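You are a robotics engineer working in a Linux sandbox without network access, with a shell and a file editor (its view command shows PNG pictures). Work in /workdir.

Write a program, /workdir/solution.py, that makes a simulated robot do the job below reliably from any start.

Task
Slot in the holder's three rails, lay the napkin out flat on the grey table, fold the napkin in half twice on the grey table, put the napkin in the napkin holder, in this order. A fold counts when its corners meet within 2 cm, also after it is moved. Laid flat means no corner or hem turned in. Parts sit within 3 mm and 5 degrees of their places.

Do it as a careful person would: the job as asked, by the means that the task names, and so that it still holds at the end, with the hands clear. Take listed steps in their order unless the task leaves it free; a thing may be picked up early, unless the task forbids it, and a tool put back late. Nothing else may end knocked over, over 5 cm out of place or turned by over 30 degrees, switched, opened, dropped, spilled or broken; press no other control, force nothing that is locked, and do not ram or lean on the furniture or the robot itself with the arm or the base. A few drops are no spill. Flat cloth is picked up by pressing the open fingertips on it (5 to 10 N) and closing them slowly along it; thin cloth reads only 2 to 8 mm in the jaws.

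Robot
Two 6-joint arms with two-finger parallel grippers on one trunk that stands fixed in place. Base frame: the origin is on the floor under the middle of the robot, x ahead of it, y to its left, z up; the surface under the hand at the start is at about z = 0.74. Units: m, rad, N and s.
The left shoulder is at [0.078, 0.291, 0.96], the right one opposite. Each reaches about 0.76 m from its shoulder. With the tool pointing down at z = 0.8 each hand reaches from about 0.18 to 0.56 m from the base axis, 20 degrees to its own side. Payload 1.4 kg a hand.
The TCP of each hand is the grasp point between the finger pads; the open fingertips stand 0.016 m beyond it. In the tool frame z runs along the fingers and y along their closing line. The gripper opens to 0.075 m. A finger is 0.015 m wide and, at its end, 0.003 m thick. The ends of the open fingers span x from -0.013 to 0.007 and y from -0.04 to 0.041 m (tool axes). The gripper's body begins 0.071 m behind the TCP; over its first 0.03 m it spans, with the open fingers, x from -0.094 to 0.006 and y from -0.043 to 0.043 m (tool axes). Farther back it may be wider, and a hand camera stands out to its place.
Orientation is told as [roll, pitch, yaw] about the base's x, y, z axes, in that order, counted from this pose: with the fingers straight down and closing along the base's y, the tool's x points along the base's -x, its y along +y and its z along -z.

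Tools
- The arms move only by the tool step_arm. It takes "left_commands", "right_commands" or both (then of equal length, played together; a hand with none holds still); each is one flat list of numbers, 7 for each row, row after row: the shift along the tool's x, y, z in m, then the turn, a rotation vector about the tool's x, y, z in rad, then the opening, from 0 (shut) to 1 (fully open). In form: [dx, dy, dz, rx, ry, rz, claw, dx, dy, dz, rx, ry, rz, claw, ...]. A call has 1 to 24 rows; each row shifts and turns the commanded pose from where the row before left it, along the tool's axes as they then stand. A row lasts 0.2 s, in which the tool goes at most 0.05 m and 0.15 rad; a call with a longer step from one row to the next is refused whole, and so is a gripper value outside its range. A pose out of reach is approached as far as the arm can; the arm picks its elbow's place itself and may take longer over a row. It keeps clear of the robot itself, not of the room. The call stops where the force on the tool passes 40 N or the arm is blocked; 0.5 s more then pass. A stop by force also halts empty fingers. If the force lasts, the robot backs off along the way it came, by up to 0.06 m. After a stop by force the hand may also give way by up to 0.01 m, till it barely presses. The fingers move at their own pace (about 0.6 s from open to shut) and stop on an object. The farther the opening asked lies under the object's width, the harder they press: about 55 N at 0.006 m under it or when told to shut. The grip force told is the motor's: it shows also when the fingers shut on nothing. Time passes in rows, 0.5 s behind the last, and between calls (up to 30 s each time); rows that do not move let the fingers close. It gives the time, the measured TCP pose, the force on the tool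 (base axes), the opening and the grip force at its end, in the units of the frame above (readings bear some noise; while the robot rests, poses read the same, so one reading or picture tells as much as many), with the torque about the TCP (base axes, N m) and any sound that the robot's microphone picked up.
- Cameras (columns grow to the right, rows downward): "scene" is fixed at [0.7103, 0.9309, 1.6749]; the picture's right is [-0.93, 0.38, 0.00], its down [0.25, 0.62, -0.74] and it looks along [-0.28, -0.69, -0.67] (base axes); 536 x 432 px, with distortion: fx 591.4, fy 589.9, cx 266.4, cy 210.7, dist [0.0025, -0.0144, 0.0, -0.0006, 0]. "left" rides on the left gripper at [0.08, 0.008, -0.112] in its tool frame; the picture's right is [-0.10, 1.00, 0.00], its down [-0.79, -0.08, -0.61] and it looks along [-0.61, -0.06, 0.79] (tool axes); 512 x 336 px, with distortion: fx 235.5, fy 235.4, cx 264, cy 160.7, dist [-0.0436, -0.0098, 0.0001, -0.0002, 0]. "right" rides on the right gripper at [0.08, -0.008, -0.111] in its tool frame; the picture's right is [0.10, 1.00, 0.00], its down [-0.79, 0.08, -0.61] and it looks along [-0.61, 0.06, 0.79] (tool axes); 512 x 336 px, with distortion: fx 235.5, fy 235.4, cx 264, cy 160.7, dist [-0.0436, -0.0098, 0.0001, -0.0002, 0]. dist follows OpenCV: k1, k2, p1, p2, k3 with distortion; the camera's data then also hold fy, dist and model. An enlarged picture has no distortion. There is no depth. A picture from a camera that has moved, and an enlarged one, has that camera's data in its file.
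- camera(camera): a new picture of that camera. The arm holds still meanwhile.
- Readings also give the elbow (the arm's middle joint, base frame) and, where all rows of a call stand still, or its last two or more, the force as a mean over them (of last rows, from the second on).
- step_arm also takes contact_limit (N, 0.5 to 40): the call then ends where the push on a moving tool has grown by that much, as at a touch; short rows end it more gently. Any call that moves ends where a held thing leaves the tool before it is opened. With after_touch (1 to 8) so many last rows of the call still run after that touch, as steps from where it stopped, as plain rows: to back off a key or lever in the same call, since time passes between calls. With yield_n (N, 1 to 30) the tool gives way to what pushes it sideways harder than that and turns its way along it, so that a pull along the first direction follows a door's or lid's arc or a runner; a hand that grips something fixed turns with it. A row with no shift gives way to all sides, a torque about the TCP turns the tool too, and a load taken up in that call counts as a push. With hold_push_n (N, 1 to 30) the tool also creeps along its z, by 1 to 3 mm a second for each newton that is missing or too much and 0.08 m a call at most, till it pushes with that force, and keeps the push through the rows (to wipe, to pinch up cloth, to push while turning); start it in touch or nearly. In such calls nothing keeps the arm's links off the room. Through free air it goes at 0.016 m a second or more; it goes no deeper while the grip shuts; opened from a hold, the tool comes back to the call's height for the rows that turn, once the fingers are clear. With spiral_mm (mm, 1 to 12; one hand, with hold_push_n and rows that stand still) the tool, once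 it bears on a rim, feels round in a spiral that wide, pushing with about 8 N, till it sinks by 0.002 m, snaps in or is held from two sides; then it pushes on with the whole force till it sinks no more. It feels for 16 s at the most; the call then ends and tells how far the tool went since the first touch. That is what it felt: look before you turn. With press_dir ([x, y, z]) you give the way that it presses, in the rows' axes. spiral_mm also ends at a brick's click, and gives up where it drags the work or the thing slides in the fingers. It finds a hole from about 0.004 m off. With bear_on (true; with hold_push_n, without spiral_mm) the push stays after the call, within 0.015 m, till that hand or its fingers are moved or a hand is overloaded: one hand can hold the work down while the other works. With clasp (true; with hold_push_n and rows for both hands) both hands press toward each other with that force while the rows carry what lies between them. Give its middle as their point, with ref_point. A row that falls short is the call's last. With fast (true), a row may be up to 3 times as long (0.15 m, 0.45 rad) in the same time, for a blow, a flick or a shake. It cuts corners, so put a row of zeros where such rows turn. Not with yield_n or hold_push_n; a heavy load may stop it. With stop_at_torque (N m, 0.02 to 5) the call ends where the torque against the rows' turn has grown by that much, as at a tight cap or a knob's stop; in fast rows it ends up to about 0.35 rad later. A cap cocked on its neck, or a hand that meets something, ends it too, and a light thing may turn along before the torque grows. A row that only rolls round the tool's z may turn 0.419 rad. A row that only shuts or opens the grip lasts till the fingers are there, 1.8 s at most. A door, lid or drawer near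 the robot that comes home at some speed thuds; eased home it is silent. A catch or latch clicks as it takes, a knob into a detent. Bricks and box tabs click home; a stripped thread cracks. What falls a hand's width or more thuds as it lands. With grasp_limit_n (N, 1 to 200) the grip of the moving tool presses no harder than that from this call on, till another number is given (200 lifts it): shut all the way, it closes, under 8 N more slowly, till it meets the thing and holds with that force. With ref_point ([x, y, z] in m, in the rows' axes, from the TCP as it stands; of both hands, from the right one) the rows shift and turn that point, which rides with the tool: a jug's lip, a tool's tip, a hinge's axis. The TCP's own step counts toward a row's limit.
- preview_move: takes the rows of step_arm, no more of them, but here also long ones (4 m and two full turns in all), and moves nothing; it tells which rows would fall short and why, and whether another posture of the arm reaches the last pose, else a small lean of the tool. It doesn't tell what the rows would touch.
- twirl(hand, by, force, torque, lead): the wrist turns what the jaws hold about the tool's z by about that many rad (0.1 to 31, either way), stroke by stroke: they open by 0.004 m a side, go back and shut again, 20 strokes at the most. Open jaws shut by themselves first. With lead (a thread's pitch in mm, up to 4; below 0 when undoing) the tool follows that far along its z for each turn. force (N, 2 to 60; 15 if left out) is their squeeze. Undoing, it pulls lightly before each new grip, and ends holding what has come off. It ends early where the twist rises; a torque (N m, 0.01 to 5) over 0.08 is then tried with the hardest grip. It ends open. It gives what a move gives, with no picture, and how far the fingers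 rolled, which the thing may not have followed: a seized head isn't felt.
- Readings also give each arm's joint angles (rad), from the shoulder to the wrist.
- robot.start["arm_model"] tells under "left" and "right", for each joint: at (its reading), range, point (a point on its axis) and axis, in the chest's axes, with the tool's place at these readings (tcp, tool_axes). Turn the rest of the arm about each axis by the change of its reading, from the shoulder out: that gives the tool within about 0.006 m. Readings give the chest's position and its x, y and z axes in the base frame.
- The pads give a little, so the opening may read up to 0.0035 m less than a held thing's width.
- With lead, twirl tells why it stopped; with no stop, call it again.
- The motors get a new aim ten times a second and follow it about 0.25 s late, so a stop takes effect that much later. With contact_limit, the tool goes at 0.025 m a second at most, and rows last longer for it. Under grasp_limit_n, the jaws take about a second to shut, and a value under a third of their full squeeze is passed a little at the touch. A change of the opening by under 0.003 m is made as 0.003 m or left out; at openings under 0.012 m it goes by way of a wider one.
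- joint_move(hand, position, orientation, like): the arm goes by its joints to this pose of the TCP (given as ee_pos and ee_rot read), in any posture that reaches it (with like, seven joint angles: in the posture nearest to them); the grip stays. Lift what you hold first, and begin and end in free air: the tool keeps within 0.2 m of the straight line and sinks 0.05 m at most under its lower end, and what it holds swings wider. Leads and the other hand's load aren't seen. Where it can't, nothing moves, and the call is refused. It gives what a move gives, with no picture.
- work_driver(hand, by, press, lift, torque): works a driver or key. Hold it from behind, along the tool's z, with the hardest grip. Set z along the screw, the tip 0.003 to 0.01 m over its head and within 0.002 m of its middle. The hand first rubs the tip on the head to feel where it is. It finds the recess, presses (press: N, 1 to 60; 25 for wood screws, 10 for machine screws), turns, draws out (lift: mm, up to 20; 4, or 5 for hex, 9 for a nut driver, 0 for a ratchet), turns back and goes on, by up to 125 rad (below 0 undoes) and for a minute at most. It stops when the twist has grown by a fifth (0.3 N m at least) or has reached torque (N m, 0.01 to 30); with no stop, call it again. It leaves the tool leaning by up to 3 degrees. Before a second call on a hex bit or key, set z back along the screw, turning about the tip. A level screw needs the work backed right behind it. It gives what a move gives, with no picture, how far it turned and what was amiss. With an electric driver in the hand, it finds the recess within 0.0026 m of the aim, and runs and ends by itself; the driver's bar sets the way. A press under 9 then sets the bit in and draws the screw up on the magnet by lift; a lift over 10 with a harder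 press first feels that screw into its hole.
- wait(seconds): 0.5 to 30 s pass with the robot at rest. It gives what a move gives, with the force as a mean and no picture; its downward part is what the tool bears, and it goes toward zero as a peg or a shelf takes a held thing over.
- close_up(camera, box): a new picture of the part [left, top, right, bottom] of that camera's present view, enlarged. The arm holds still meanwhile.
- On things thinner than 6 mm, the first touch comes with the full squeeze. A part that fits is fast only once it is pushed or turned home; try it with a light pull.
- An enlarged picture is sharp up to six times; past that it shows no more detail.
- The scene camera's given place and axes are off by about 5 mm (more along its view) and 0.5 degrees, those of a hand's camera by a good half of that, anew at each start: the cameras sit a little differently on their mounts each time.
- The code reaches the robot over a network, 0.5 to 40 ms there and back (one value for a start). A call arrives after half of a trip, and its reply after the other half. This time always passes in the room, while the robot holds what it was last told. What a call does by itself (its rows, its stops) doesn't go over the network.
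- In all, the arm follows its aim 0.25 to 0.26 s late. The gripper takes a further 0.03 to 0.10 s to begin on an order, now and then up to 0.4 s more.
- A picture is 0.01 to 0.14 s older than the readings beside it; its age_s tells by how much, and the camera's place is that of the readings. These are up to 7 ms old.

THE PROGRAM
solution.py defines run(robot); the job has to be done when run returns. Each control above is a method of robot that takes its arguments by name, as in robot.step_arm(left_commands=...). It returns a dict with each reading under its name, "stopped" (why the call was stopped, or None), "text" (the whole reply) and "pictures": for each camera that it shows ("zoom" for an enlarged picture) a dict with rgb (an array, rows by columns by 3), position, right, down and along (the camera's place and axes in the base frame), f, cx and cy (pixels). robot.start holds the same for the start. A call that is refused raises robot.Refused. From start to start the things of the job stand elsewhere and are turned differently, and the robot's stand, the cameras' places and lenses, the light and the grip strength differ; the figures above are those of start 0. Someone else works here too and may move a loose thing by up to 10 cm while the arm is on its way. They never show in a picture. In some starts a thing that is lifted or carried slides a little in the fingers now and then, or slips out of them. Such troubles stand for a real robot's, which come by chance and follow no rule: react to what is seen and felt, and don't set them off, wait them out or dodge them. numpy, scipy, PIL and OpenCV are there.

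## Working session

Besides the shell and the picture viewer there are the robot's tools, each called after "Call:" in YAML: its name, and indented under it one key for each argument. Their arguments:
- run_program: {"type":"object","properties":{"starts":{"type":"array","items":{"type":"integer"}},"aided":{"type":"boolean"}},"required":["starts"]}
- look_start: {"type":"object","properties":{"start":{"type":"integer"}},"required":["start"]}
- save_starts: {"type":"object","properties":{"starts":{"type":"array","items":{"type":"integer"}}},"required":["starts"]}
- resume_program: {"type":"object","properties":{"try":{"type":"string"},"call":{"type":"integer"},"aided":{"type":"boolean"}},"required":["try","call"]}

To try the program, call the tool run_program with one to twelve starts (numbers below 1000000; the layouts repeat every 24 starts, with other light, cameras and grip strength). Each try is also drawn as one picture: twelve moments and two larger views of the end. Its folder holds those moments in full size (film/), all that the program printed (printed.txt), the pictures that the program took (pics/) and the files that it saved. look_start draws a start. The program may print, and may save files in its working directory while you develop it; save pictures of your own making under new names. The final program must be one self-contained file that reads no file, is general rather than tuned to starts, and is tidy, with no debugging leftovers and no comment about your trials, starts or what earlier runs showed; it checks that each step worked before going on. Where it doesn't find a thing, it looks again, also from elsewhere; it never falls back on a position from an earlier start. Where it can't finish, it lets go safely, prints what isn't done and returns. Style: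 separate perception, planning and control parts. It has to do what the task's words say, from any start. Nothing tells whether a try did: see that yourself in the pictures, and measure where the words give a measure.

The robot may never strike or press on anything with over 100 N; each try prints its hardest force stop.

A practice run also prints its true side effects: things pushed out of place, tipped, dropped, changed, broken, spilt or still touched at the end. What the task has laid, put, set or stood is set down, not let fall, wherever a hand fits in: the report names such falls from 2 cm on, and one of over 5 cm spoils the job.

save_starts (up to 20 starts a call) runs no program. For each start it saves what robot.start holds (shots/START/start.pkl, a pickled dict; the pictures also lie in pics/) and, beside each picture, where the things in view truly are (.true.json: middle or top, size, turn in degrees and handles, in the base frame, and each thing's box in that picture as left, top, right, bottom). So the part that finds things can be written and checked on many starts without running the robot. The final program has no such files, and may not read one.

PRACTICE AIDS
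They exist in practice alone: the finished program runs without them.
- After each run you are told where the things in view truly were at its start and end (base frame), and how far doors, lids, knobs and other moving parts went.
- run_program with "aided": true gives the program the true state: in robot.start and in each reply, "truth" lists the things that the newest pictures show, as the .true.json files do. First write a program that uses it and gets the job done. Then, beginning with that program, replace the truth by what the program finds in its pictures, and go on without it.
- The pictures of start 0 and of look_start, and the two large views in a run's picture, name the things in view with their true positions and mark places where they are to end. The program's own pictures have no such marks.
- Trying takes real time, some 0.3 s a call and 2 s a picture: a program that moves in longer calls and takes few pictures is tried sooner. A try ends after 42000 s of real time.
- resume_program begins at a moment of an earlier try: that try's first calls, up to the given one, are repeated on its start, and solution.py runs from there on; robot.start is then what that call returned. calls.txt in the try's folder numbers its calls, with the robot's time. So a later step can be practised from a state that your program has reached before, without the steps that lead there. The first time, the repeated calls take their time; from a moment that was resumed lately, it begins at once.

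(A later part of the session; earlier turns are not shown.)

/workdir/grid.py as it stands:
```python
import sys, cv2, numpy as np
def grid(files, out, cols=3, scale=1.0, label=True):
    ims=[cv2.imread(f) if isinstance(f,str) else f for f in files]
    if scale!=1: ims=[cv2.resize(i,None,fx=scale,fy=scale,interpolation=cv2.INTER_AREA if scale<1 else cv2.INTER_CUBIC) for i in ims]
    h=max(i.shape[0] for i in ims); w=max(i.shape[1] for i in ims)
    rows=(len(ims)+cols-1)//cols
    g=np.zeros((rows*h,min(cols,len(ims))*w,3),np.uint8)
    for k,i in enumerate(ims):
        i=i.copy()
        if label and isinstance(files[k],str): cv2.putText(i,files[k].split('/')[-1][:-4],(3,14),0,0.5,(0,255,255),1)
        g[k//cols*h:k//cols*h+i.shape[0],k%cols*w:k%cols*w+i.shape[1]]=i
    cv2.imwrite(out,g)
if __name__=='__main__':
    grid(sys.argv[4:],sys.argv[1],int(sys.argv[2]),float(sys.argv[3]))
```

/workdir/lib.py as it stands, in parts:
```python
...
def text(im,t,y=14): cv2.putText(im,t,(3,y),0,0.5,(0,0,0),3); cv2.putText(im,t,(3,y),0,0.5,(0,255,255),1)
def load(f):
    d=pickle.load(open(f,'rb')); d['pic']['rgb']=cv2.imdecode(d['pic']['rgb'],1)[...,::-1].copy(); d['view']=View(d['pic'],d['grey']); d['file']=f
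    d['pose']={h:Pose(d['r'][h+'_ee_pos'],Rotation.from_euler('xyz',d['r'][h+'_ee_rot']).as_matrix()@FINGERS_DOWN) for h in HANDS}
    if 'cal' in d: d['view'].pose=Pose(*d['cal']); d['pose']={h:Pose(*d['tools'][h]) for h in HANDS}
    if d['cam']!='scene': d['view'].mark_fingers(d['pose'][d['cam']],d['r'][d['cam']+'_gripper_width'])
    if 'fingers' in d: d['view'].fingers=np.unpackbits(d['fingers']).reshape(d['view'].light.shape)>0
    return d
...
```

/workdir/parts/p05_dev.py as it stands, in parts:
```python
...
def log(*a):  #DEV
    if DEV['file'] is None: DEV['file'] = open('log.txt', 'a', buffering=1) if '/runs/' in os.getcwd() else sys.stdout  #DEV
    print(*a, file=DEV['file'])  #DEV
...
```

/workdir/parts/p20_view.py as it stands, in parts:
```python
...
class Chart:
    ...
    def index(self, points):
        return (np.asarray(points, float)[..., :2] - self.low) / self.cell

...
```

Call:
run_program:
  starts: [24,30,31,34,41,44,25,39]
  aided: true

```text
start 24: the program ran to its end; ended at 246 s after 190 calls; force stops 0; side effects: none; picture: runs/021_start24/film.png
truly, at the start (base frame, m): rhinestone rail middle [0.286, 0.281, 0.752], turned -99.0 degrees; rhinestone rail middle [0.338, 0.253, 0.752], turned 87.0 degrees; rhinestone rail middle [0.372, 0.257, 0.752], turned -89.0 degrees; napkin middle [0.458, -0.135, 0.755], its own corners [[0.472, -0.083, 0.741], [0.554, -0.101, 0.756], [0.523, -0.224, 0.741], [0.333, -0.131, 0.741]], 37% lying open; grey table top [0.595, -0.02, 0.74], turned -90.0 degrees; napkin holder top [0.54, 0.255, 0.748], turned -90.0 degrees; napkin holder middle [0.54, 0.255, 0.766], turned -90.0 degrees; little drawer middle [0.344, 0.505, 0.755], turned -90.0 degrees; little drawer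 middle [0.499, 0.465, 0.755], turned -90.0 degrees
truly, at the end (base frame, m): rhinestone rail middle [0.286, 0.281, 0.752], turned -99.0 degrees; rhinestone rail middle [0.338, 0.253, 0.752], turned 87.0 degrees; rhinestone rail middle [0.372, 0.257, 0.752], turned -89.0 degrees; napkin middle [0.495, -0.028, 0.744], its own corners [[0.37, 0.152, 0.76], [0.334, -0.129, 0.741], [0.573, -0.225, 0.741], [0.579, 0.085, 0.748]], 75% lying open; grey table top [0.595, -0.02, 0.74], turned -90.0 degrees; napkin holder top [0.54, 0.255, 0.748], turned -90.0 degrees; napkin holder middle [0.54, 0.255, 0.766], turned -90.0 degrees; red tape gun middle [0.449, -0.526, 0.769], turned 10.0 degrees; brown carton left bottom flap middle [0.358, -0.715, 0.748], turned to 0.0 degrees (shut 90.0, open 0.0); brown carton front bottom flap middle [0.354, -0.74, 0.742], turned to 0.0 degrees (shut 90.0, open 0.0); brown carton left wall middle [0.445, -0.715, 0.748], turned to 2.0 degrees (shut 90.0, open 0.0); little drawer middle [0.499, 0.465, 0.755], turned -90.0 degrees; brown carton middle [0.445, -0.74, 0.742], turned -90.0 degrees; brown carton left top flap middle [0.533, -0.715, 0.748], turned to 0.0 degrees (shut 90.0, open 0.0)
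truly, parts that move: brown carton left bottom flap turns from 90 (shut) to 0 (open) degrees: 0 at the start, 0 to 0 on the way, 0 at the end; brown carton front bottom flap turns from 90 (shut) to 0 (open) degrees: 0 at the start, 0 to 0 on the way, 0 at the end; brown carton left wall turns from 90 (shut) to 0 (open) degrees: 2 at the start, 2 to 2 on the way, 2 at the end; brown carton left top flap turns from 90 (shut) to 0 (open) degrees: 0 at the start, 0 to 0 on the way, 0 at the end

start 30: the program ran to its end; ended at 258 s after 195 calls; force stops 0; side effects: nh left on the floor; nh rear on the floor; nh right on the floor; picture: runs/021_start30/film.png
truly, at the start (base frame, m): rhinestone rail middle [0.229, 0.191, 0.752], turned 97.0 degrees; rhinestone rail middle [0.286, 0.133, 0.752], turned -93.0 degrees; rhinestone rail middle [0.339, 0.021, 0.752], turned -90.0 degrees; napkin middle [0.435, -0.24, 0.757], its own corners [[0.47, -0.215, 0.741], [0.519, -0.275, 0.741], [0.443, -0.365, 0.741], [0.34, -0.149, 0.742]], 32% lying open; grey table top [0.545, -0.17, 0.74], turned -90.0 degrees; napkin holder top [0.49, 0.105, 0.748], turned -90.0 degrees; napkin holder middle [0.49, 0.105, 0.766], turned -90.0 degrees; little drawer middle [0.294, 0.355, 0.755], turned -90.0 degrees; little drawer middle [0.449, 0.315, 0.755], turned -90.0 degrees
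truly, at the end (base frame, m): rhinestone rail middle [-0.487, 0.136, 0.006], turned 92.0 degrees; napkin middle [0.391, -0.199, 0.742], its own corners [[0.267, -0.048, 0.751], [0.307, -0.374, 0.741], [0.566, -0.346, 0.741], [0.496, -0.035, 0.741]], 84% lying open; grey table top [0.545, -0.17, 0.74], turned -90.0 degrees; napkin holder top [0.49, 0.105, 0.748], turned -90.0 degrees; napkin holder middle [0.49, 0.105, 0.766], turned -90.0 degrees; red tape gun middle [0.399, -0.676, 0.769], turned 10.0 degrees; little drawer middle [0.449, 0.315, 0.755], turned -90.0 degrees

start 31: the program ran to its end; ended at 278 s after 223 calls; force stops 0; side effects: none; picture: runs/021_start31/film.png
truly, at the start (base frame, m): rhinestone rail middle [0.203, 0.166, 0.752], turned -91.0 degrees; rhinestone rail middle [0.236, 0.188, 0.752], turned -92.0 degrees; rhinestone rail middle [0.274, 0.16, 0.752], turned -93.0 degrees; napkin middle [0.356, -0.144, 0.757], its own corners [[0.411, -0.12, 0.741], [0.461, -0.184, 0.754], [0.333, -0.252, 0.746], [0.279, -0.039, 0.741]], 34% lying open; grey table top [0.495, -0.07, 0.74], turned -90.0 degrees; napkin holder top [0.44, 0.205, 0.748], turned -90.0 degrees; napkin holder middle [0.44, 0.205, 0.766], turned -90.0 degrees; little drawer middle [0.399, 0.415, 0.755], turned -90.0 degrees; little drawer middle [0.244, 0.455, 0.755], turned -90.0 degrees
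truly, at the end (base frame, m): rhinestone rail middle [0.203, 0.166, 0.752], turned -91.0 degrees; rhinestone rail middle [0.232, 0.188, 0.752], turned -94.0 degrees; rhinestone rail middle [0.257, 0.165, 0.752], turned -104.0 degrees; napkin middle [0.377, -0.105, 0.741], its own corners [[0.528, 0.056, 0.741], [0.54, -0.27, 0.741], [0.269, -0.27, 0.743], [0.258, 0.047, 0.74]], 89% lying open; grey table top [0.495, -0.07, 0.74], turned -90.0 degrees; napkin holder top [0.44, 0.205, 0.748], turned -90.0 degrees; napkin holder middle [0.44, 0.205, 0.766], turned -90.0 degrees; red tape gun middle [0.349, -0.576, 0.769], turned 10.0 degrees; little drawer middle [0.399, 0.415, 0.755], turned -90.0 degrees; brown carton left bottom flap middle [0.258, -0.765, 0.748], turned to 0.0 degrees (shut 90.0, open 0.0); brown carton left wall middle [0.345, -0.765, 0.748], turned to 2.0 degrees (shut 90.0, open 0.0); brown carton left top flap middle [0.432, -0.765, 0.748], turned to 0.0 degrees (shut 90.0, open 0.0); brown carton middle [0.345, -0.79, 0.742], turned -90.0 degrees; brown carton front bottom flap middle [0.254, -0.79, 0.742], turned to 0.0 degrees (shut 90.0, open 0.0)
truly, parts that move: brown carton left bottom flap turns from 90 (shut) to 0 (open) degrees: 0 at the start, 0 to 0 on the way, 0 at the end; brown carton left wall turns from 90 (shut) to 0 (open) degrees: 2 at the start, 2 to 2 on the way, 2 at the end; brown carton left top flap turns from 90 (shut) to 0 (open) degrees: 0 at the start, 0 to 0 on the way, 0 at the end; brown carton front bottom flap turns from 90 (shut) to 0 (open) degrees: 0 at the start, 0 to 0 on the way, 0 at the end

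start 34: the program ran to its end; ended at 240 s after 188 calls; force stops 0; side effects: none; picture: runs/021_start34/film.png
truly, at the start (base frame, m): rhinestone rail middle [0.191, 0.121, 0.752], turned -86.0 degrees; rhinestone rail middle [0.231, 0.157, 0.752], turned -89.0 degrees; rhinestone rail middle [0.271, 0.048, 0.752], turned -91.0 degrees; napkin middle [0.432, -0.236, 0.757], its own corners [[0.458, -0.187, 0.741], [0.526, -0.209, 0.751], [0.45, -0.307, 0.751], [0.31, -0.251, 0.741]], 33% lying open; grey table top [0.495, -0.12, 0.74], turned -90.0 degrees; napkin holder top [0.44, 0.155, 0.748], turned -90.0 degrees; napkin holder middle [0.44, 0.155, 0.766], turned -90.0 degrees; little drawer middle [0.399, 0.365, 0.755], turned -90.0 degrees; little drawer middle [0.244, 0.405, 0.755], turned -90.0 degrees; chest top middle [0.405, 0.508, 0.755], turned -90.0 degrees
truly, at the end (base frame, m): rhinestone rail middle [0.191, 0.121, 0.752], turned -86.0 degrees; rhinestone rail middle [0.226, 0.157, 0.752], turned -92.0 degrees; rhinestone rail middle [0.234, 0.052, 0.752], turned -109.0 degrees; napkin middle [0.306, -0.104, 0.747], its own corners [[0.319, -0.029, 0.748], [0.31, -0.002, 0.741], [0.311, -0.322, 0.743], [0.453, -0.135, 0.759]], 50% lying open; grey table top [0.495, -0.12, 0.74], turned -90.0 degrees; napkin holder top [0.44, 0.155, 0.748], turned -90.0 degrees; napkin holder middle [0.44, 0.155, 0.766], turned -90.0 degrees; red tape gun middle [0.349, -0.626, 0.769], turned 10.0 degrees; little drawer middle [0.399, 0.365, 0.755], turned -90.0 degrees

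start 41: the program ran to its end; ended at 225 s after 189 calls; force stops 1, the hardest at 50 N; side effects: none; picture: runs/021_start41/film.png
truly, at the start (base frame, m): rhinestone rail middle [0.241, 0.255, 0.752], turned -90.0 degrees; rhinestone rail middle [0.327, 0.306, 0.752], turned -88.0 degrees; rhinestone rail middle [0.209, 0.189, 0.752], turned -92.0 degrees; napkin middle [0.368, -0.181, 0.756], its own corners [[0.387, -0.126, 0.741], [0.464, -0.155, 0.742], [0.461, -0.287, 0.741], [0.244, -0.162, 0.741]], 35% lying open; grey table top [0.545, -0.02, 0.74], turned -90.0 degrees; napkin holder top [0.49, 0.255, 0.748], turned -90.0 degrees; napkin holder middle [0.49, 0.255, 0.766], turned -90.0 degrees; little drawer middle [0.449, 0.465, 0.755], turned -90.0 degrees; little drawer middle [0.294, 0.505, 0.755], turned -90.0 degrees; chest top middle [0.455, 0.608, 0.755], turned -90.0 degrees; little drawer middle [0.294, 0.63, 0.755], turned -90.0 degrees
truly, at the end (base frame, m): rhinestone rail middle [0.241, 0.255, 0.752], turned -90.0 degrees; rhinestone rail middle [0.327, 0.306, 0.752], turned -88.0 degrees; rhinestone rail middle [0.209, 0.189, 0.752], turned -92.0 degrees; napkin middle [0.37, -0.081, 0.742], its own corners [[0.543, 0.071, 0.743], [0.213, 0.092, 0.741], [0.197, -0.22, 0.747], [0.486, -0.249, 0.744]], 94% lying open; grey table top [0.545, -0.02, 0.74], turned -90.0 degrees; napkin holder top [0.49, 0.255, 0.748], turned -90.0 degrees; napkin holder middle [0.49, 0.255, 0.766], turned -90.0 degrees; red tape gun middle [0.399, -0.526, 0.769], turned 10.0 degrees; little drawer middle [0.449, 0.465, 0.755], turned -90.0 degrees
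truly, parts that move: brown carton left wall turns from 90 (shut) to 0 (open) degrees: 2 at the start, 2 to 2 on the way, 2 at the end; brown carton left top flap turns from 90 (shut) to 0 (open) degrees: 0 at the start, 0 to 0 on the way, 0 at the end; brown carton left bottom flap turns from 90 (shut) to 0 (open) degrees: 0 at the start, 0 to 0 on the way, 0 at the end; brown carton front bottom flap turns from 90 (shut) to 0 (open) degrees: 0 at the start, 0 to 0 on the way, 0 at the end

start 44: the program ran to its end; ended at 236 s after 200 calls; force stops 0; side effects: none; picture: runs/021_start44/film.png
truly, at the start (base frame, m): rhinestone rail middle [0.284, 0.218, 0.752], turned -99.0 degrees; rhinestone rail middle [0.335, 0.21, 0.752], turned -90.0 degrees; rhinestone rail middle [0.379, 0.223, 0.752], turned -84.0 degrees; napkin middle [0.494, -0.183, 0.758], its own corners [[0.523, -0.132, 0.741], [0.594, -0.176, 0.741], [0.49, -0.309, 0.741], [0.362, -0.108, 0.741]], 35% lying open; grey table top [0.595, -0.07, 0.74], turned -90.0 degrees; napkin holder top [0.54, 0.205, 0.748], turned -90.0 degrees; napkin holder middle [0.54, 0.205, 0.766], turned -90.0 degrees; little drawer middle [0.344, 0.455, 0.755], turned -90.0 degrees; little drawer middle [0.499, 0.415, 0.755], turned -90.0 degrees; little drawer middle [0.344, 0.58, 0.755], turned -90.0 degrees
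truly, at the end (base frame, m): rhinestone rail middle [0.284, 0.218, 0.752], turned -99.0 degrees; rhinestone rail middle [0.335, 0.21, 0.752], turned -90.0 degrees; rhinestone rail middle [0.379, 0.223, 0.752], turned -84.0 degrees; napkin middle [0.418, -0.136, 0.742], its own corners [[0.27, 0.027, 0.741], [0.282, -0.298, 0.744], [0.559, -0.303, 0.741], [0.575, 0.022, 0.741]], 88% lying open; grey table top [0.595, -0.07, 0.74], turned -90.0 degrees; napkin holder top [0.54, 0.205, 0.748], turned -90.0 degrees; napkin holder middle [0.54, 0.205, 0.766], turned -90.0 degrees; red tape gun middle [0.449, -0.576, 0.769], turned 10.0 degrees; little drawer middle [0.499, 0.415, 0.755], turned -90.0 degrees
truly, parts that move: brown carton left bottom flap turns from 90 (shut) to 0 (open) degrees: 0 at the start, 0 to 0 on the way, 0 at the end; brown carton left wall turns from 90 (shut) to 0 (open) degrees: 2 at the start, 2 to 2 on the way, 2 at the end; brown carton front bottom flap turns from 90 (shut) to 0 (open) degrees: 0 at the start, 0 to 0 on the way, 0 at the end

start 25: the program ran to its end; ended at 249 s after 194 calls; force stops 0; side effects: none; picture: runs/021_start25/film.png
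truly, at the start (base frame, m): rhinestone rail middle [0.287, 0.23, 0.752], turned -85.0 degrees; rhinestone rail middle [0.336, 0.361, 0.752], turned -96.0 degrees; rhinestone rail middle [0.384, 0.341, 0.752], turned -88.0 degrees; napkin middle [0.424, -0.054, 0.756], its own corners [[0.466, -0.03, 0.741], [0.476, -0.049, 0.758], [0.451, -0.188, 0.741], [0.314, -0.009, 0.741]], 33% lying open; grey table top [0.595, 0.03, 0.74], turned -90.0 degrees; napkin holder top [0.54, 0.305, 0.748], turned -90.0 degrees; napkin holder middle [0.54, 0.305, 0.766], turned -90.0 degrees; little drawer middle [0.344, 0.555, 0.755], turned -90.0 degrees; little drawer middle [0.499, 0.515, 0.755], turned -90.0 degrees
truly, at the end (base frame, m): rhinestone rail middle [0.287, 0.23, 0.752], turned -85.0 degrees; rhinestone rail middle [0.336, 0.361, 0.752], turned -96.0 degrees; rhinestone rail middle [0.384, 0.341, 0.752], turned -88.0 degrees; napkin middle [0.514, 0.011, 0.75], its own corners [[0.441, 0.096, 0.744], [0.551, 0.13, 0.759], [0.57, -0.155, 0.742], [0.522, -0.019, 0.752]], 36% lying open; grey table top [0.595, 0.03, 0.74], turned -90.0 degrees; napkin holder top [0.54, 0.305, 0.748], turned -90.0 degrees; napkin holder middle [0.54, 0.305, 0.766], turned -90.0 degrees; red tape gun middle [0.449, -0.476, 0.769], turned 10.0 degrees; little drawer middle [0.499, 0.515, 0.755], turned -90.0 degrees
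truly, parts that move: brown carton left bottom flap turns from 90 (shut) to 0 (open) degrees: 0 at the start, 0 to 0 on the way, 0 at the end; brown carton left wall turns from 90 (shut) to 0 (open) degrees: 2 at the start, 2 to 2 on the way, 2 at the end; brown carton left top flap turns from 90 (shut) to 0 (open) degrees: 0 at the start, 0 to 0 on the way, 0 at the end; brown carton front bottom flap turns from 90 (shut) to 0 (open) degrees: 0 at the start, 0 to 0 on the way, 0 at the end

start 39: the program ran to its end; ended at 274 s after 208 calls; force stops 0; side effects: none; picture: runs/021_start39/film.png
truly, at the start (base frame, m): rhinestone rail middle [0.294, 0.213, 0.752], turned 87.0 degrees; rhinestone rail middle [0.337, 0.145, 0.752], turned -87.0 degrees; rhinestone rail middle [0.392, 0.243, 0.752], turned -90.0 degrees; napkin middle [0.465, -0.202, 0.759], its own corners [[0.488, -0.161, 0.741], [0.555, -0.208, 0.741], [0.455, -0.322, 0.741], [0.35, -0.16, 0.741]], 30% lying open; grey table top [0.595, -0.12, 0.74], turned -90.0 degrees; napkin holder top [0.54, 0.155, 0.748], turned -90.0 degrees; napkin holder middle [0.54, 0.155, 0.766], turned -90.0 degrees; little drawer middle [0.344, 0.405, 0.755], turned -90.0 degrees; little drawer middle [0.499, 0.365, 0.755], turned -90.0 degrees; little drawer middle [0.344, 0.53, 0.755], turned -90.0 degrees; chest top middle [0.505, 0.508, 0.755], turned -90.0 degrees
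truly, at the end (base frame, m): rhinestone rail middle [0.294, 0.213, 0.752], turned 87.0 degrees; rhinestone rail middle [0.337, 0.145, 0.752], turned -87.0 degrees; rhinestone rail middle [0.392, 0.243, 0.752], turned -90.0 degrees; napkin middle [0.503, -0.176, 0.745], its own corners [[0.582, -0.117, 0.76], [0.553, -0.26, 0.746], [0.391, -0.352, 0.741], [0.39, -0.146, 0.742]], 57% lying open; grey table top [0.595, -0.12, 0.74], turned -90.0 degrees; napkin holder top [0.54, 0.155, 0.748], turned -90.0 degrees; napkin holder middle [0.54, 0.155, 0.766], turned -90.0 degrees; red tape gun middle [0.449, -0.626, 0.769], turned 10.0 degrees; little drawer middle [0.499, 0.365, 0.755], turned -90.0 degrees
truly, parts that move: brown carton left bottom flap turns from 90 (shut) to 0 (open) degrees: 0 at the start, 0 to 0 on the way, 0 at the end
```

```bash
cd /workdir && cat > st.py <<'E'
import sys,glob,re
for d in sorted(glob.glob('runs/'+sys.argv[1])):
    out=[]
    for l in open(d+'/log.txt'):
        if l.startswith('NAPKIN round'): out.append('\n  R'+l.split()[2]+' '+re.search(r'open (\S+)',l)[1]+' '+re.sub(r'[. ]+',',',l.split('sides [')[1].strip()[:-2]))
        elif l.startswith('GRIPS'): out.append(' G'+str([(x[1],x[2]) for x in eval(l[5:])]).replace(' ',''))
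        elif l.startswith('NAPKIN hang'): w=l.split(); out.append(f' span{w[3]} {"away" if w[5]=="True" else "toward"}')
        elif l.startswith('  widths'): out.append(' w'+'/'.join(f'{v*1000:.0f}' for v in eval(l[8:l.index('}')+1]).values()))
        elif l.startswith(('TOW','SHORT','TAKE','FIX','FOLD','DONE')): out.append(' '+l.split()[0])
        elif 'TEXT' in l and 'left the tool' not in l: out.append(' !'+('body' if 'body' in l else 'other' if 'other arm' in l else 'blocked' if 'blocked' in l else 'force' if 'force' in l else 'joint'))
    print(d[5:],''.join(out))
E
python3 st.py '021*'; python3 plan.py '021*' survey 6 0.0019
```

```text
021_start24 
  R0 0.37 147,85,128,212 G[(3.1,0.0),(1.3,0.0)] w2/2 span0.213 away
  R1 0.53 224,74,214,291 G[(4.5,0.0),(2.6,0.52)] w2/2 span0.296 away
  R2 0.74 234,324,173,323 G[(2.5,0.0),(1.0,0.0)] w2/2 span0.300 toward
  R3 0.91 280,312,311,319 G[(1.4,0.16),(1.2,0.0)] w2/2 span0.297 away
  R4 0.89 268,309,305,297 G[(2.0,0.84),(1.7,0.53)] w0/2 w2 span0.315 away
  R5 0.75 220,284,258,310
021_start25 
  R0 0.33 153,27,142,225 G[(1.8,0.0),(0.8,0.0)] w3/2 span0.268 away
  R1 0.37 172,77,297,270 G[(3.1,0.76),(1.8,0.24)] w4/2 span0.270 away
  R2 0.35 166,121,246,223 G[(3.1,0.55),(0.8,0.0)] w4/2 span0.293 away
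  R3 0.36 178,116,243,239 G[(2.8,0.84),(0.9,0.34)] w9/2 span0.303 away
  R4 0.46 90,137,260,280 G[(1.9,0.0),(2.9,0.48)] w2/3 span0.165 away
  R5 0.36 141,116,286,145
021_start30 
  R0 0.32 146,77,118,239 G[(1.4,0.08),(1.0,0.0)] w2/2 span0.272 toward
  R1 0.93 326,331,298,323 G[(0.8,1.23),(0.8,0.0)] w2/2 span0.284 away
  R2 0.93 324,326,303,330 G[(1.2,0.0),(1.6,0.08)] w14/2 span0.312 toward
  R3 0.9 265,331,335,327 G[(3.3,0.0),(1.0,0.0)] !joint w2/2 span0.309 away
  R4 0.68 155,316,220,293 G[(2.2,0.0),(0.9,0.0)] w2/2 span0.306 toward
  R5 0.84 230,329,261,319
021_start31 
  R0 0.34 155,82,145,220 G[(1.1,0.0),(1.3,0.13)] w2/2 span0.324 toward
  R1 0.87 262,329,254,324 G[(1.4,0.48),(1.0,0.0)] w0/0 w2/0 w2 span0.297 away SHORT !joint SHORT !joint SHORT SHORT
  R2 0.73 190,293,184,326 G[(0.8,0.0),(1.4,0.0)] w2/2 span0.327 toward
  R3 0.9 262,324,264,327 G[(1.7,0.16),(1.2,0.0)] w2/2 span0.299 away
  R4 0.86 241,319,274,328 G[(1.0,0.0),(0.7,0.0)] w2/2 SHORT span0.327 toward
  R5 0.89 270,326,271,317
021_start34 
  R0 0.33 161,72,124,151 G[(1.8,0.24),(2.2,0.0)] w2/2 span0.173 toward
  R1 0.5 198,139,159,224 G[(0.6,0.0),(1.2,0.26)] w2/2 span0.257 away
  R2 0.76 275,277,308,242 G[(1.3,0.24),(1.5,0.0)] w2/2 span0.328 toward
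  R3 0.61 300,97,311,188 G[(4.5,0.0),(2.9,0.0)] w2/2 span0.302 away
  R4 0.44 264,76,314,216 G[(1.2,0.74),(1.7,0.0)] w3/2 span0.296 toward
  R5 0.5 171,29,320,235
021_start39 
  R0 0.3 138,82,152,193 G[(2.5,0.32),(1.0,0.0)] w2/2 span0.281 away
  R1 0.38 197,85,282,273 G[(1.2,0.32),(1.7,0.29)] w2/3 span0.211 toward
  R2 0.63 331,189,228,273 G[(1.9,0.0),(1.7,1.04)] !joint !blocked SHORT !joint !joint !blocked !joint !joint !blocked !joint !joint !joint !joint !joint !joint w2/0 !joint !joint !joint !joint !joint !joint !joint !joint !joint !joint !joint w2 !joint !joint !joint !joint span0.331 toward !joint !joint !joint !joint !joint !joint
  R3 0.49 306,176,281,278 G[(1.9,0.16),(1.0,0.26)] !joint !joint !joint !joint !joint !joint !joint !joint w0/2 !joint !joint !joint !joint !joint !joint !joint !joint !joint w2 !joint !joint span0.215 away !joint !joint !joint !joint !joint
  R4 0.66 304,152,249,207 G[(4.5,0.0),(4.5,0.0)] !joint !joint !joint !joint !joint !joint !joint !joint w2/2 !joint !joint !joint span0.224 away !joint !joint !joint !joint !joint
  R5 0.57 195,147,186,206
021_start41 
  R0 0.35 147,82,132,250 G[(3.2,0.0),(0.9,0.0)] w4/2 span0.310 away
  R1 0.41 221,39,282,275 G[(3.2,0.0),(1.4,0.0)] w2/2 span0.269 away
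  R2 0.57 137,183,327,223 G[(0.9,0.0),(0.9,0.26)] w2/2 span0.281 toward
  R3 0.89 327,330,326,272 G[(1.5,0.16),(4.5,0.0)] w2/2 span0.313 away
  R4 0.84 307,276,326,294 G[(0.9,0.0),(2.3,0.0)] !force w2/2 span0.292 toward
  R5 0.94 325,331,312,290
021_start44 
  R0 0.35 163,84,169,238 G[(1.3,0.24),(1.5,0.52)] w2/3 span0.264 toward
  R1 0.78 335,217,258,261 G[(0.8,0.74),(1.4,0.0)] w2/6 span0.251 away
  R2 0.75 272,228,275,295 G[(0.9,0.0),(2.8,0.0)] w2/3 span0.293 away
  R3 0.82 243,320,256,294 G[(1.4,0.0),(1.8,0.0)] w2/2 SHORT span0.293 toward
  R4 0.86 303,327,263,327 G[(0.9,0.48),(2.2,0.0)] w0/2 w0 w0 w0 TAKE
  R5 0.88 305,325,277,325
48
```

View /workdir/view/a.png

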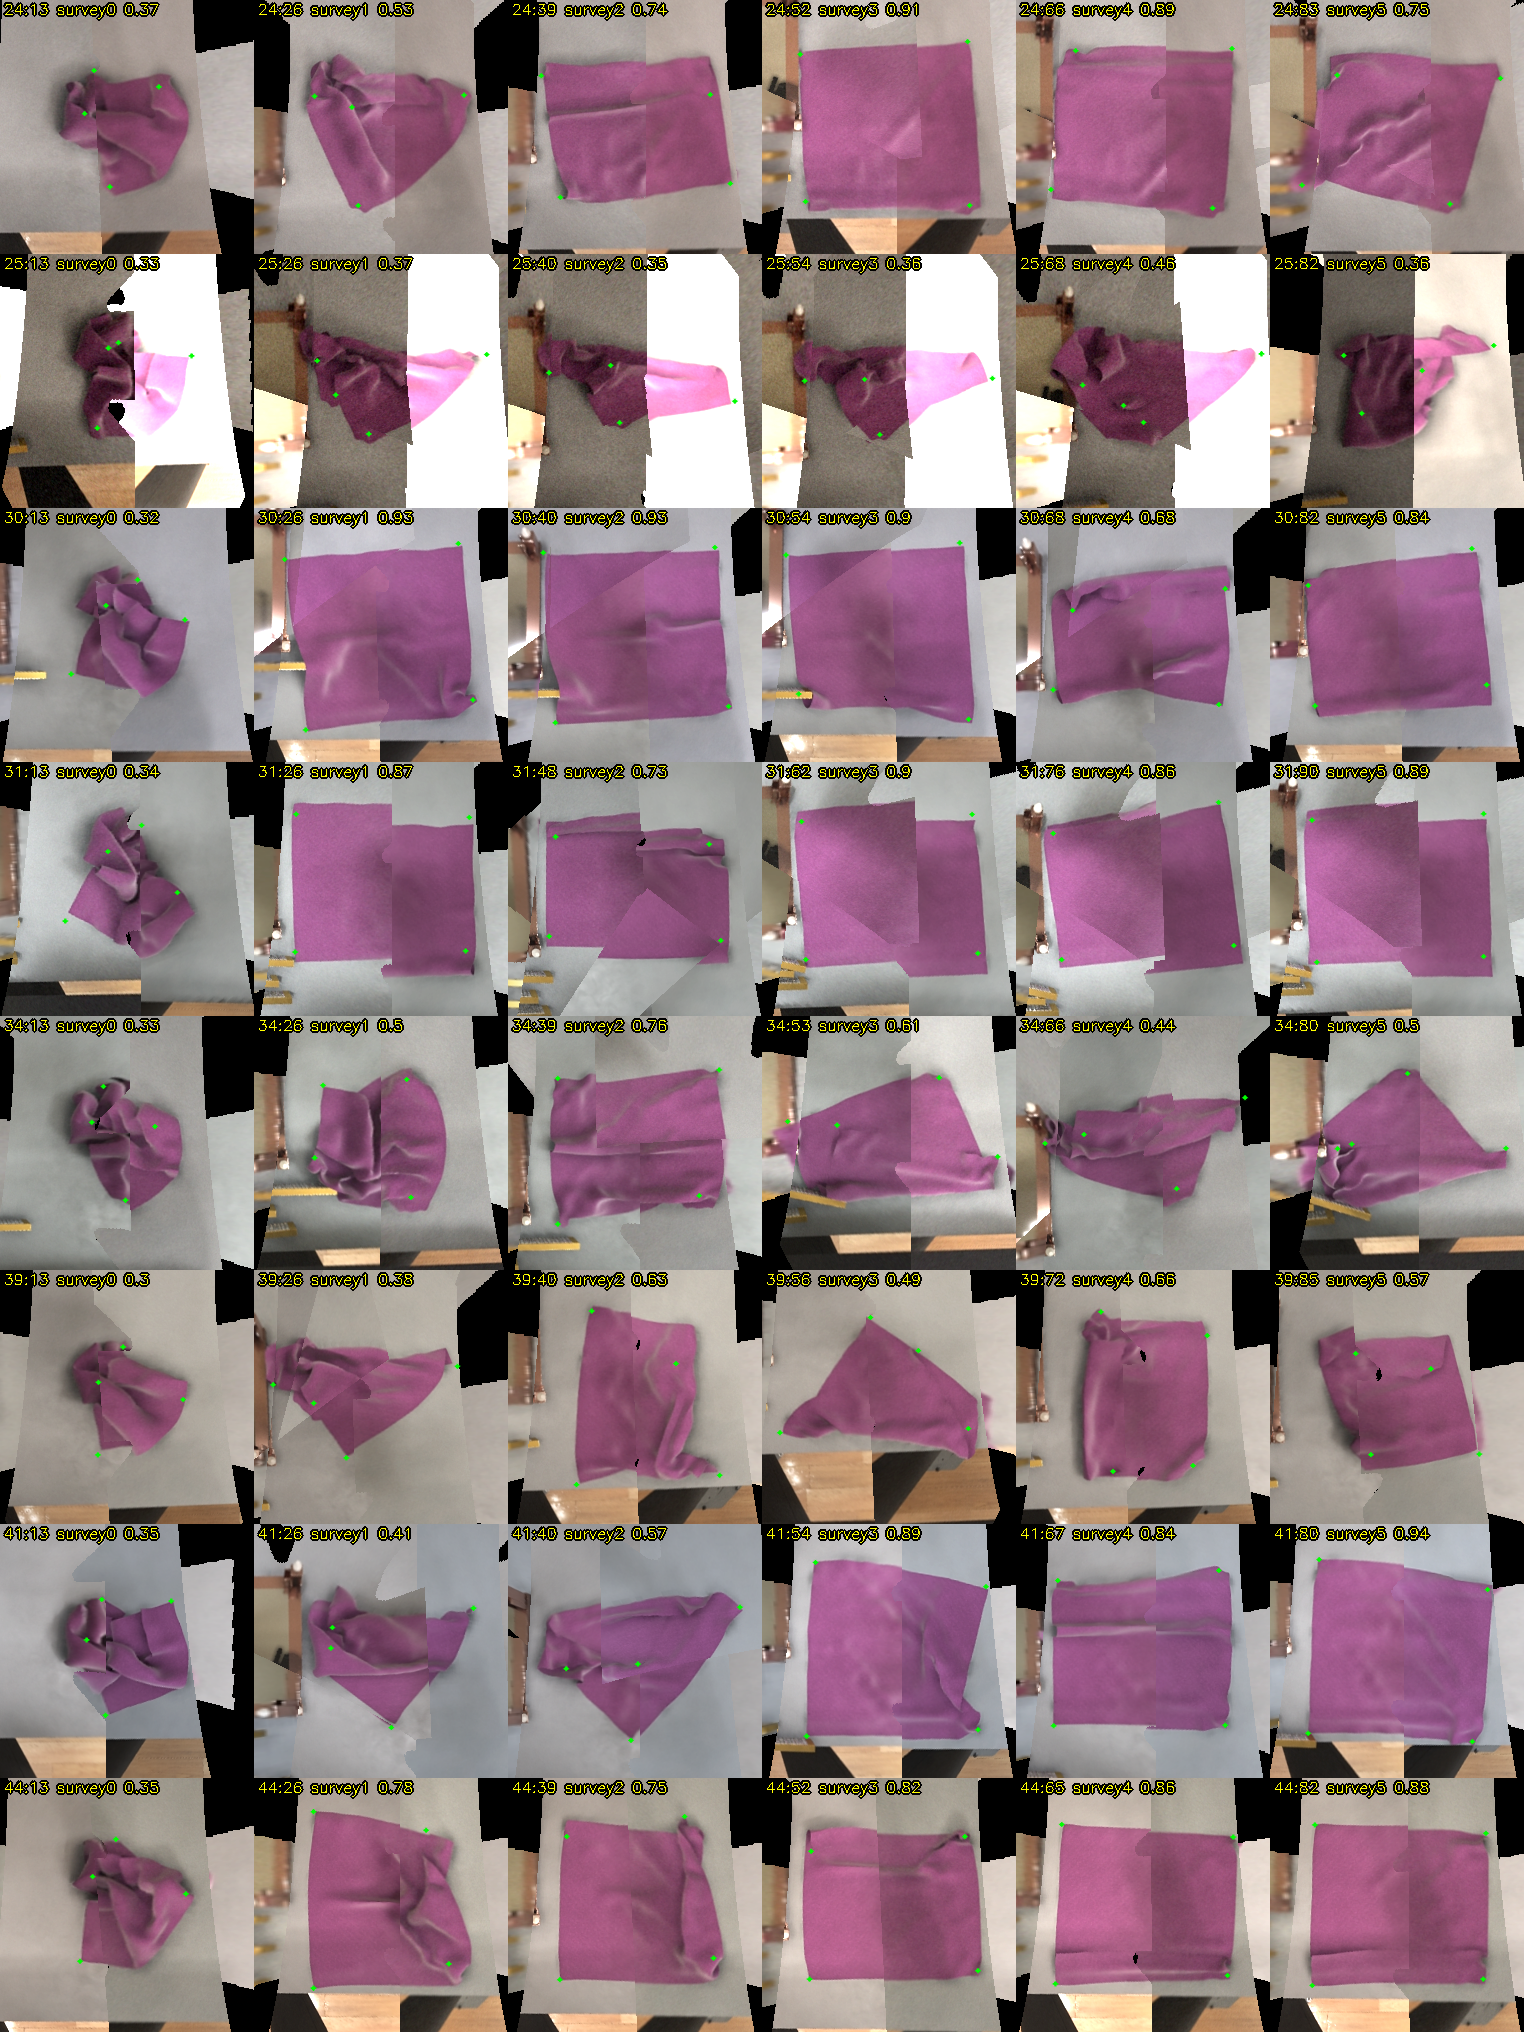

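```bash
cd /workdir && cat > t5.py <<'E'
# crops round the fingertips: t5.py runglob tags cols [scale]
from lib import *
os.system('rm -f view/a.png'); ims=[]; sc=float(sys.argv[4]) if len(sys.argv)>4 else 1.3; rng=[int(v) for v in sys.argv[5].split('-')] if len(sys.argv)>5 else (0,999)
for run in sorted(sum([glob.glob('runs/'+g) for g in sys.argv[1].split(',')],[])):
    for f in sorted(glob.glob(run+'/rec/*.pkl')):
        d=pickle.load(open(f,'rb')); n=int(f[-7:-4])
        if d['tag'] not in sys.argv[2].split(',') or d['cam']=='scene' or not rng[0]<=n<=rng[1]: continue
        im=cv2.imdecode(d['pic']['rgb'],1)[80:210,175:355]; im=np.clip(im*(170/np.percentile(im,90)),0,255).astype(np.uint8); im=cv2.resize(im,None,fx=sc,fy=sc,interpolation=cv2.INTER_CUBIC)
        text(im,f"{run.split('start')[-1]}:{n} {d['cam'][0]} {d['tag']}"); ims.append(im)
grid(ims,'view/a.png',int(sys.argv[3])); print(len(ims))
E
python3 t5.py '021*31,021*30,021*44' low,shut,laid,smoothed 8 1.2 13-25; cp view/a.png view/b.png; python3 t5.py '021*31,021*30,021*44' low,shut,laid,smoothed 8 1.2 48-66; python3 -c "
import cv2,numpy as np
a,b=cv2.imread('view/b.png'),cv2.imread('view/a.png'); cv2.imwrite('view/a.png',np.vstack([a,b]))"
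```

```text
24
32
```

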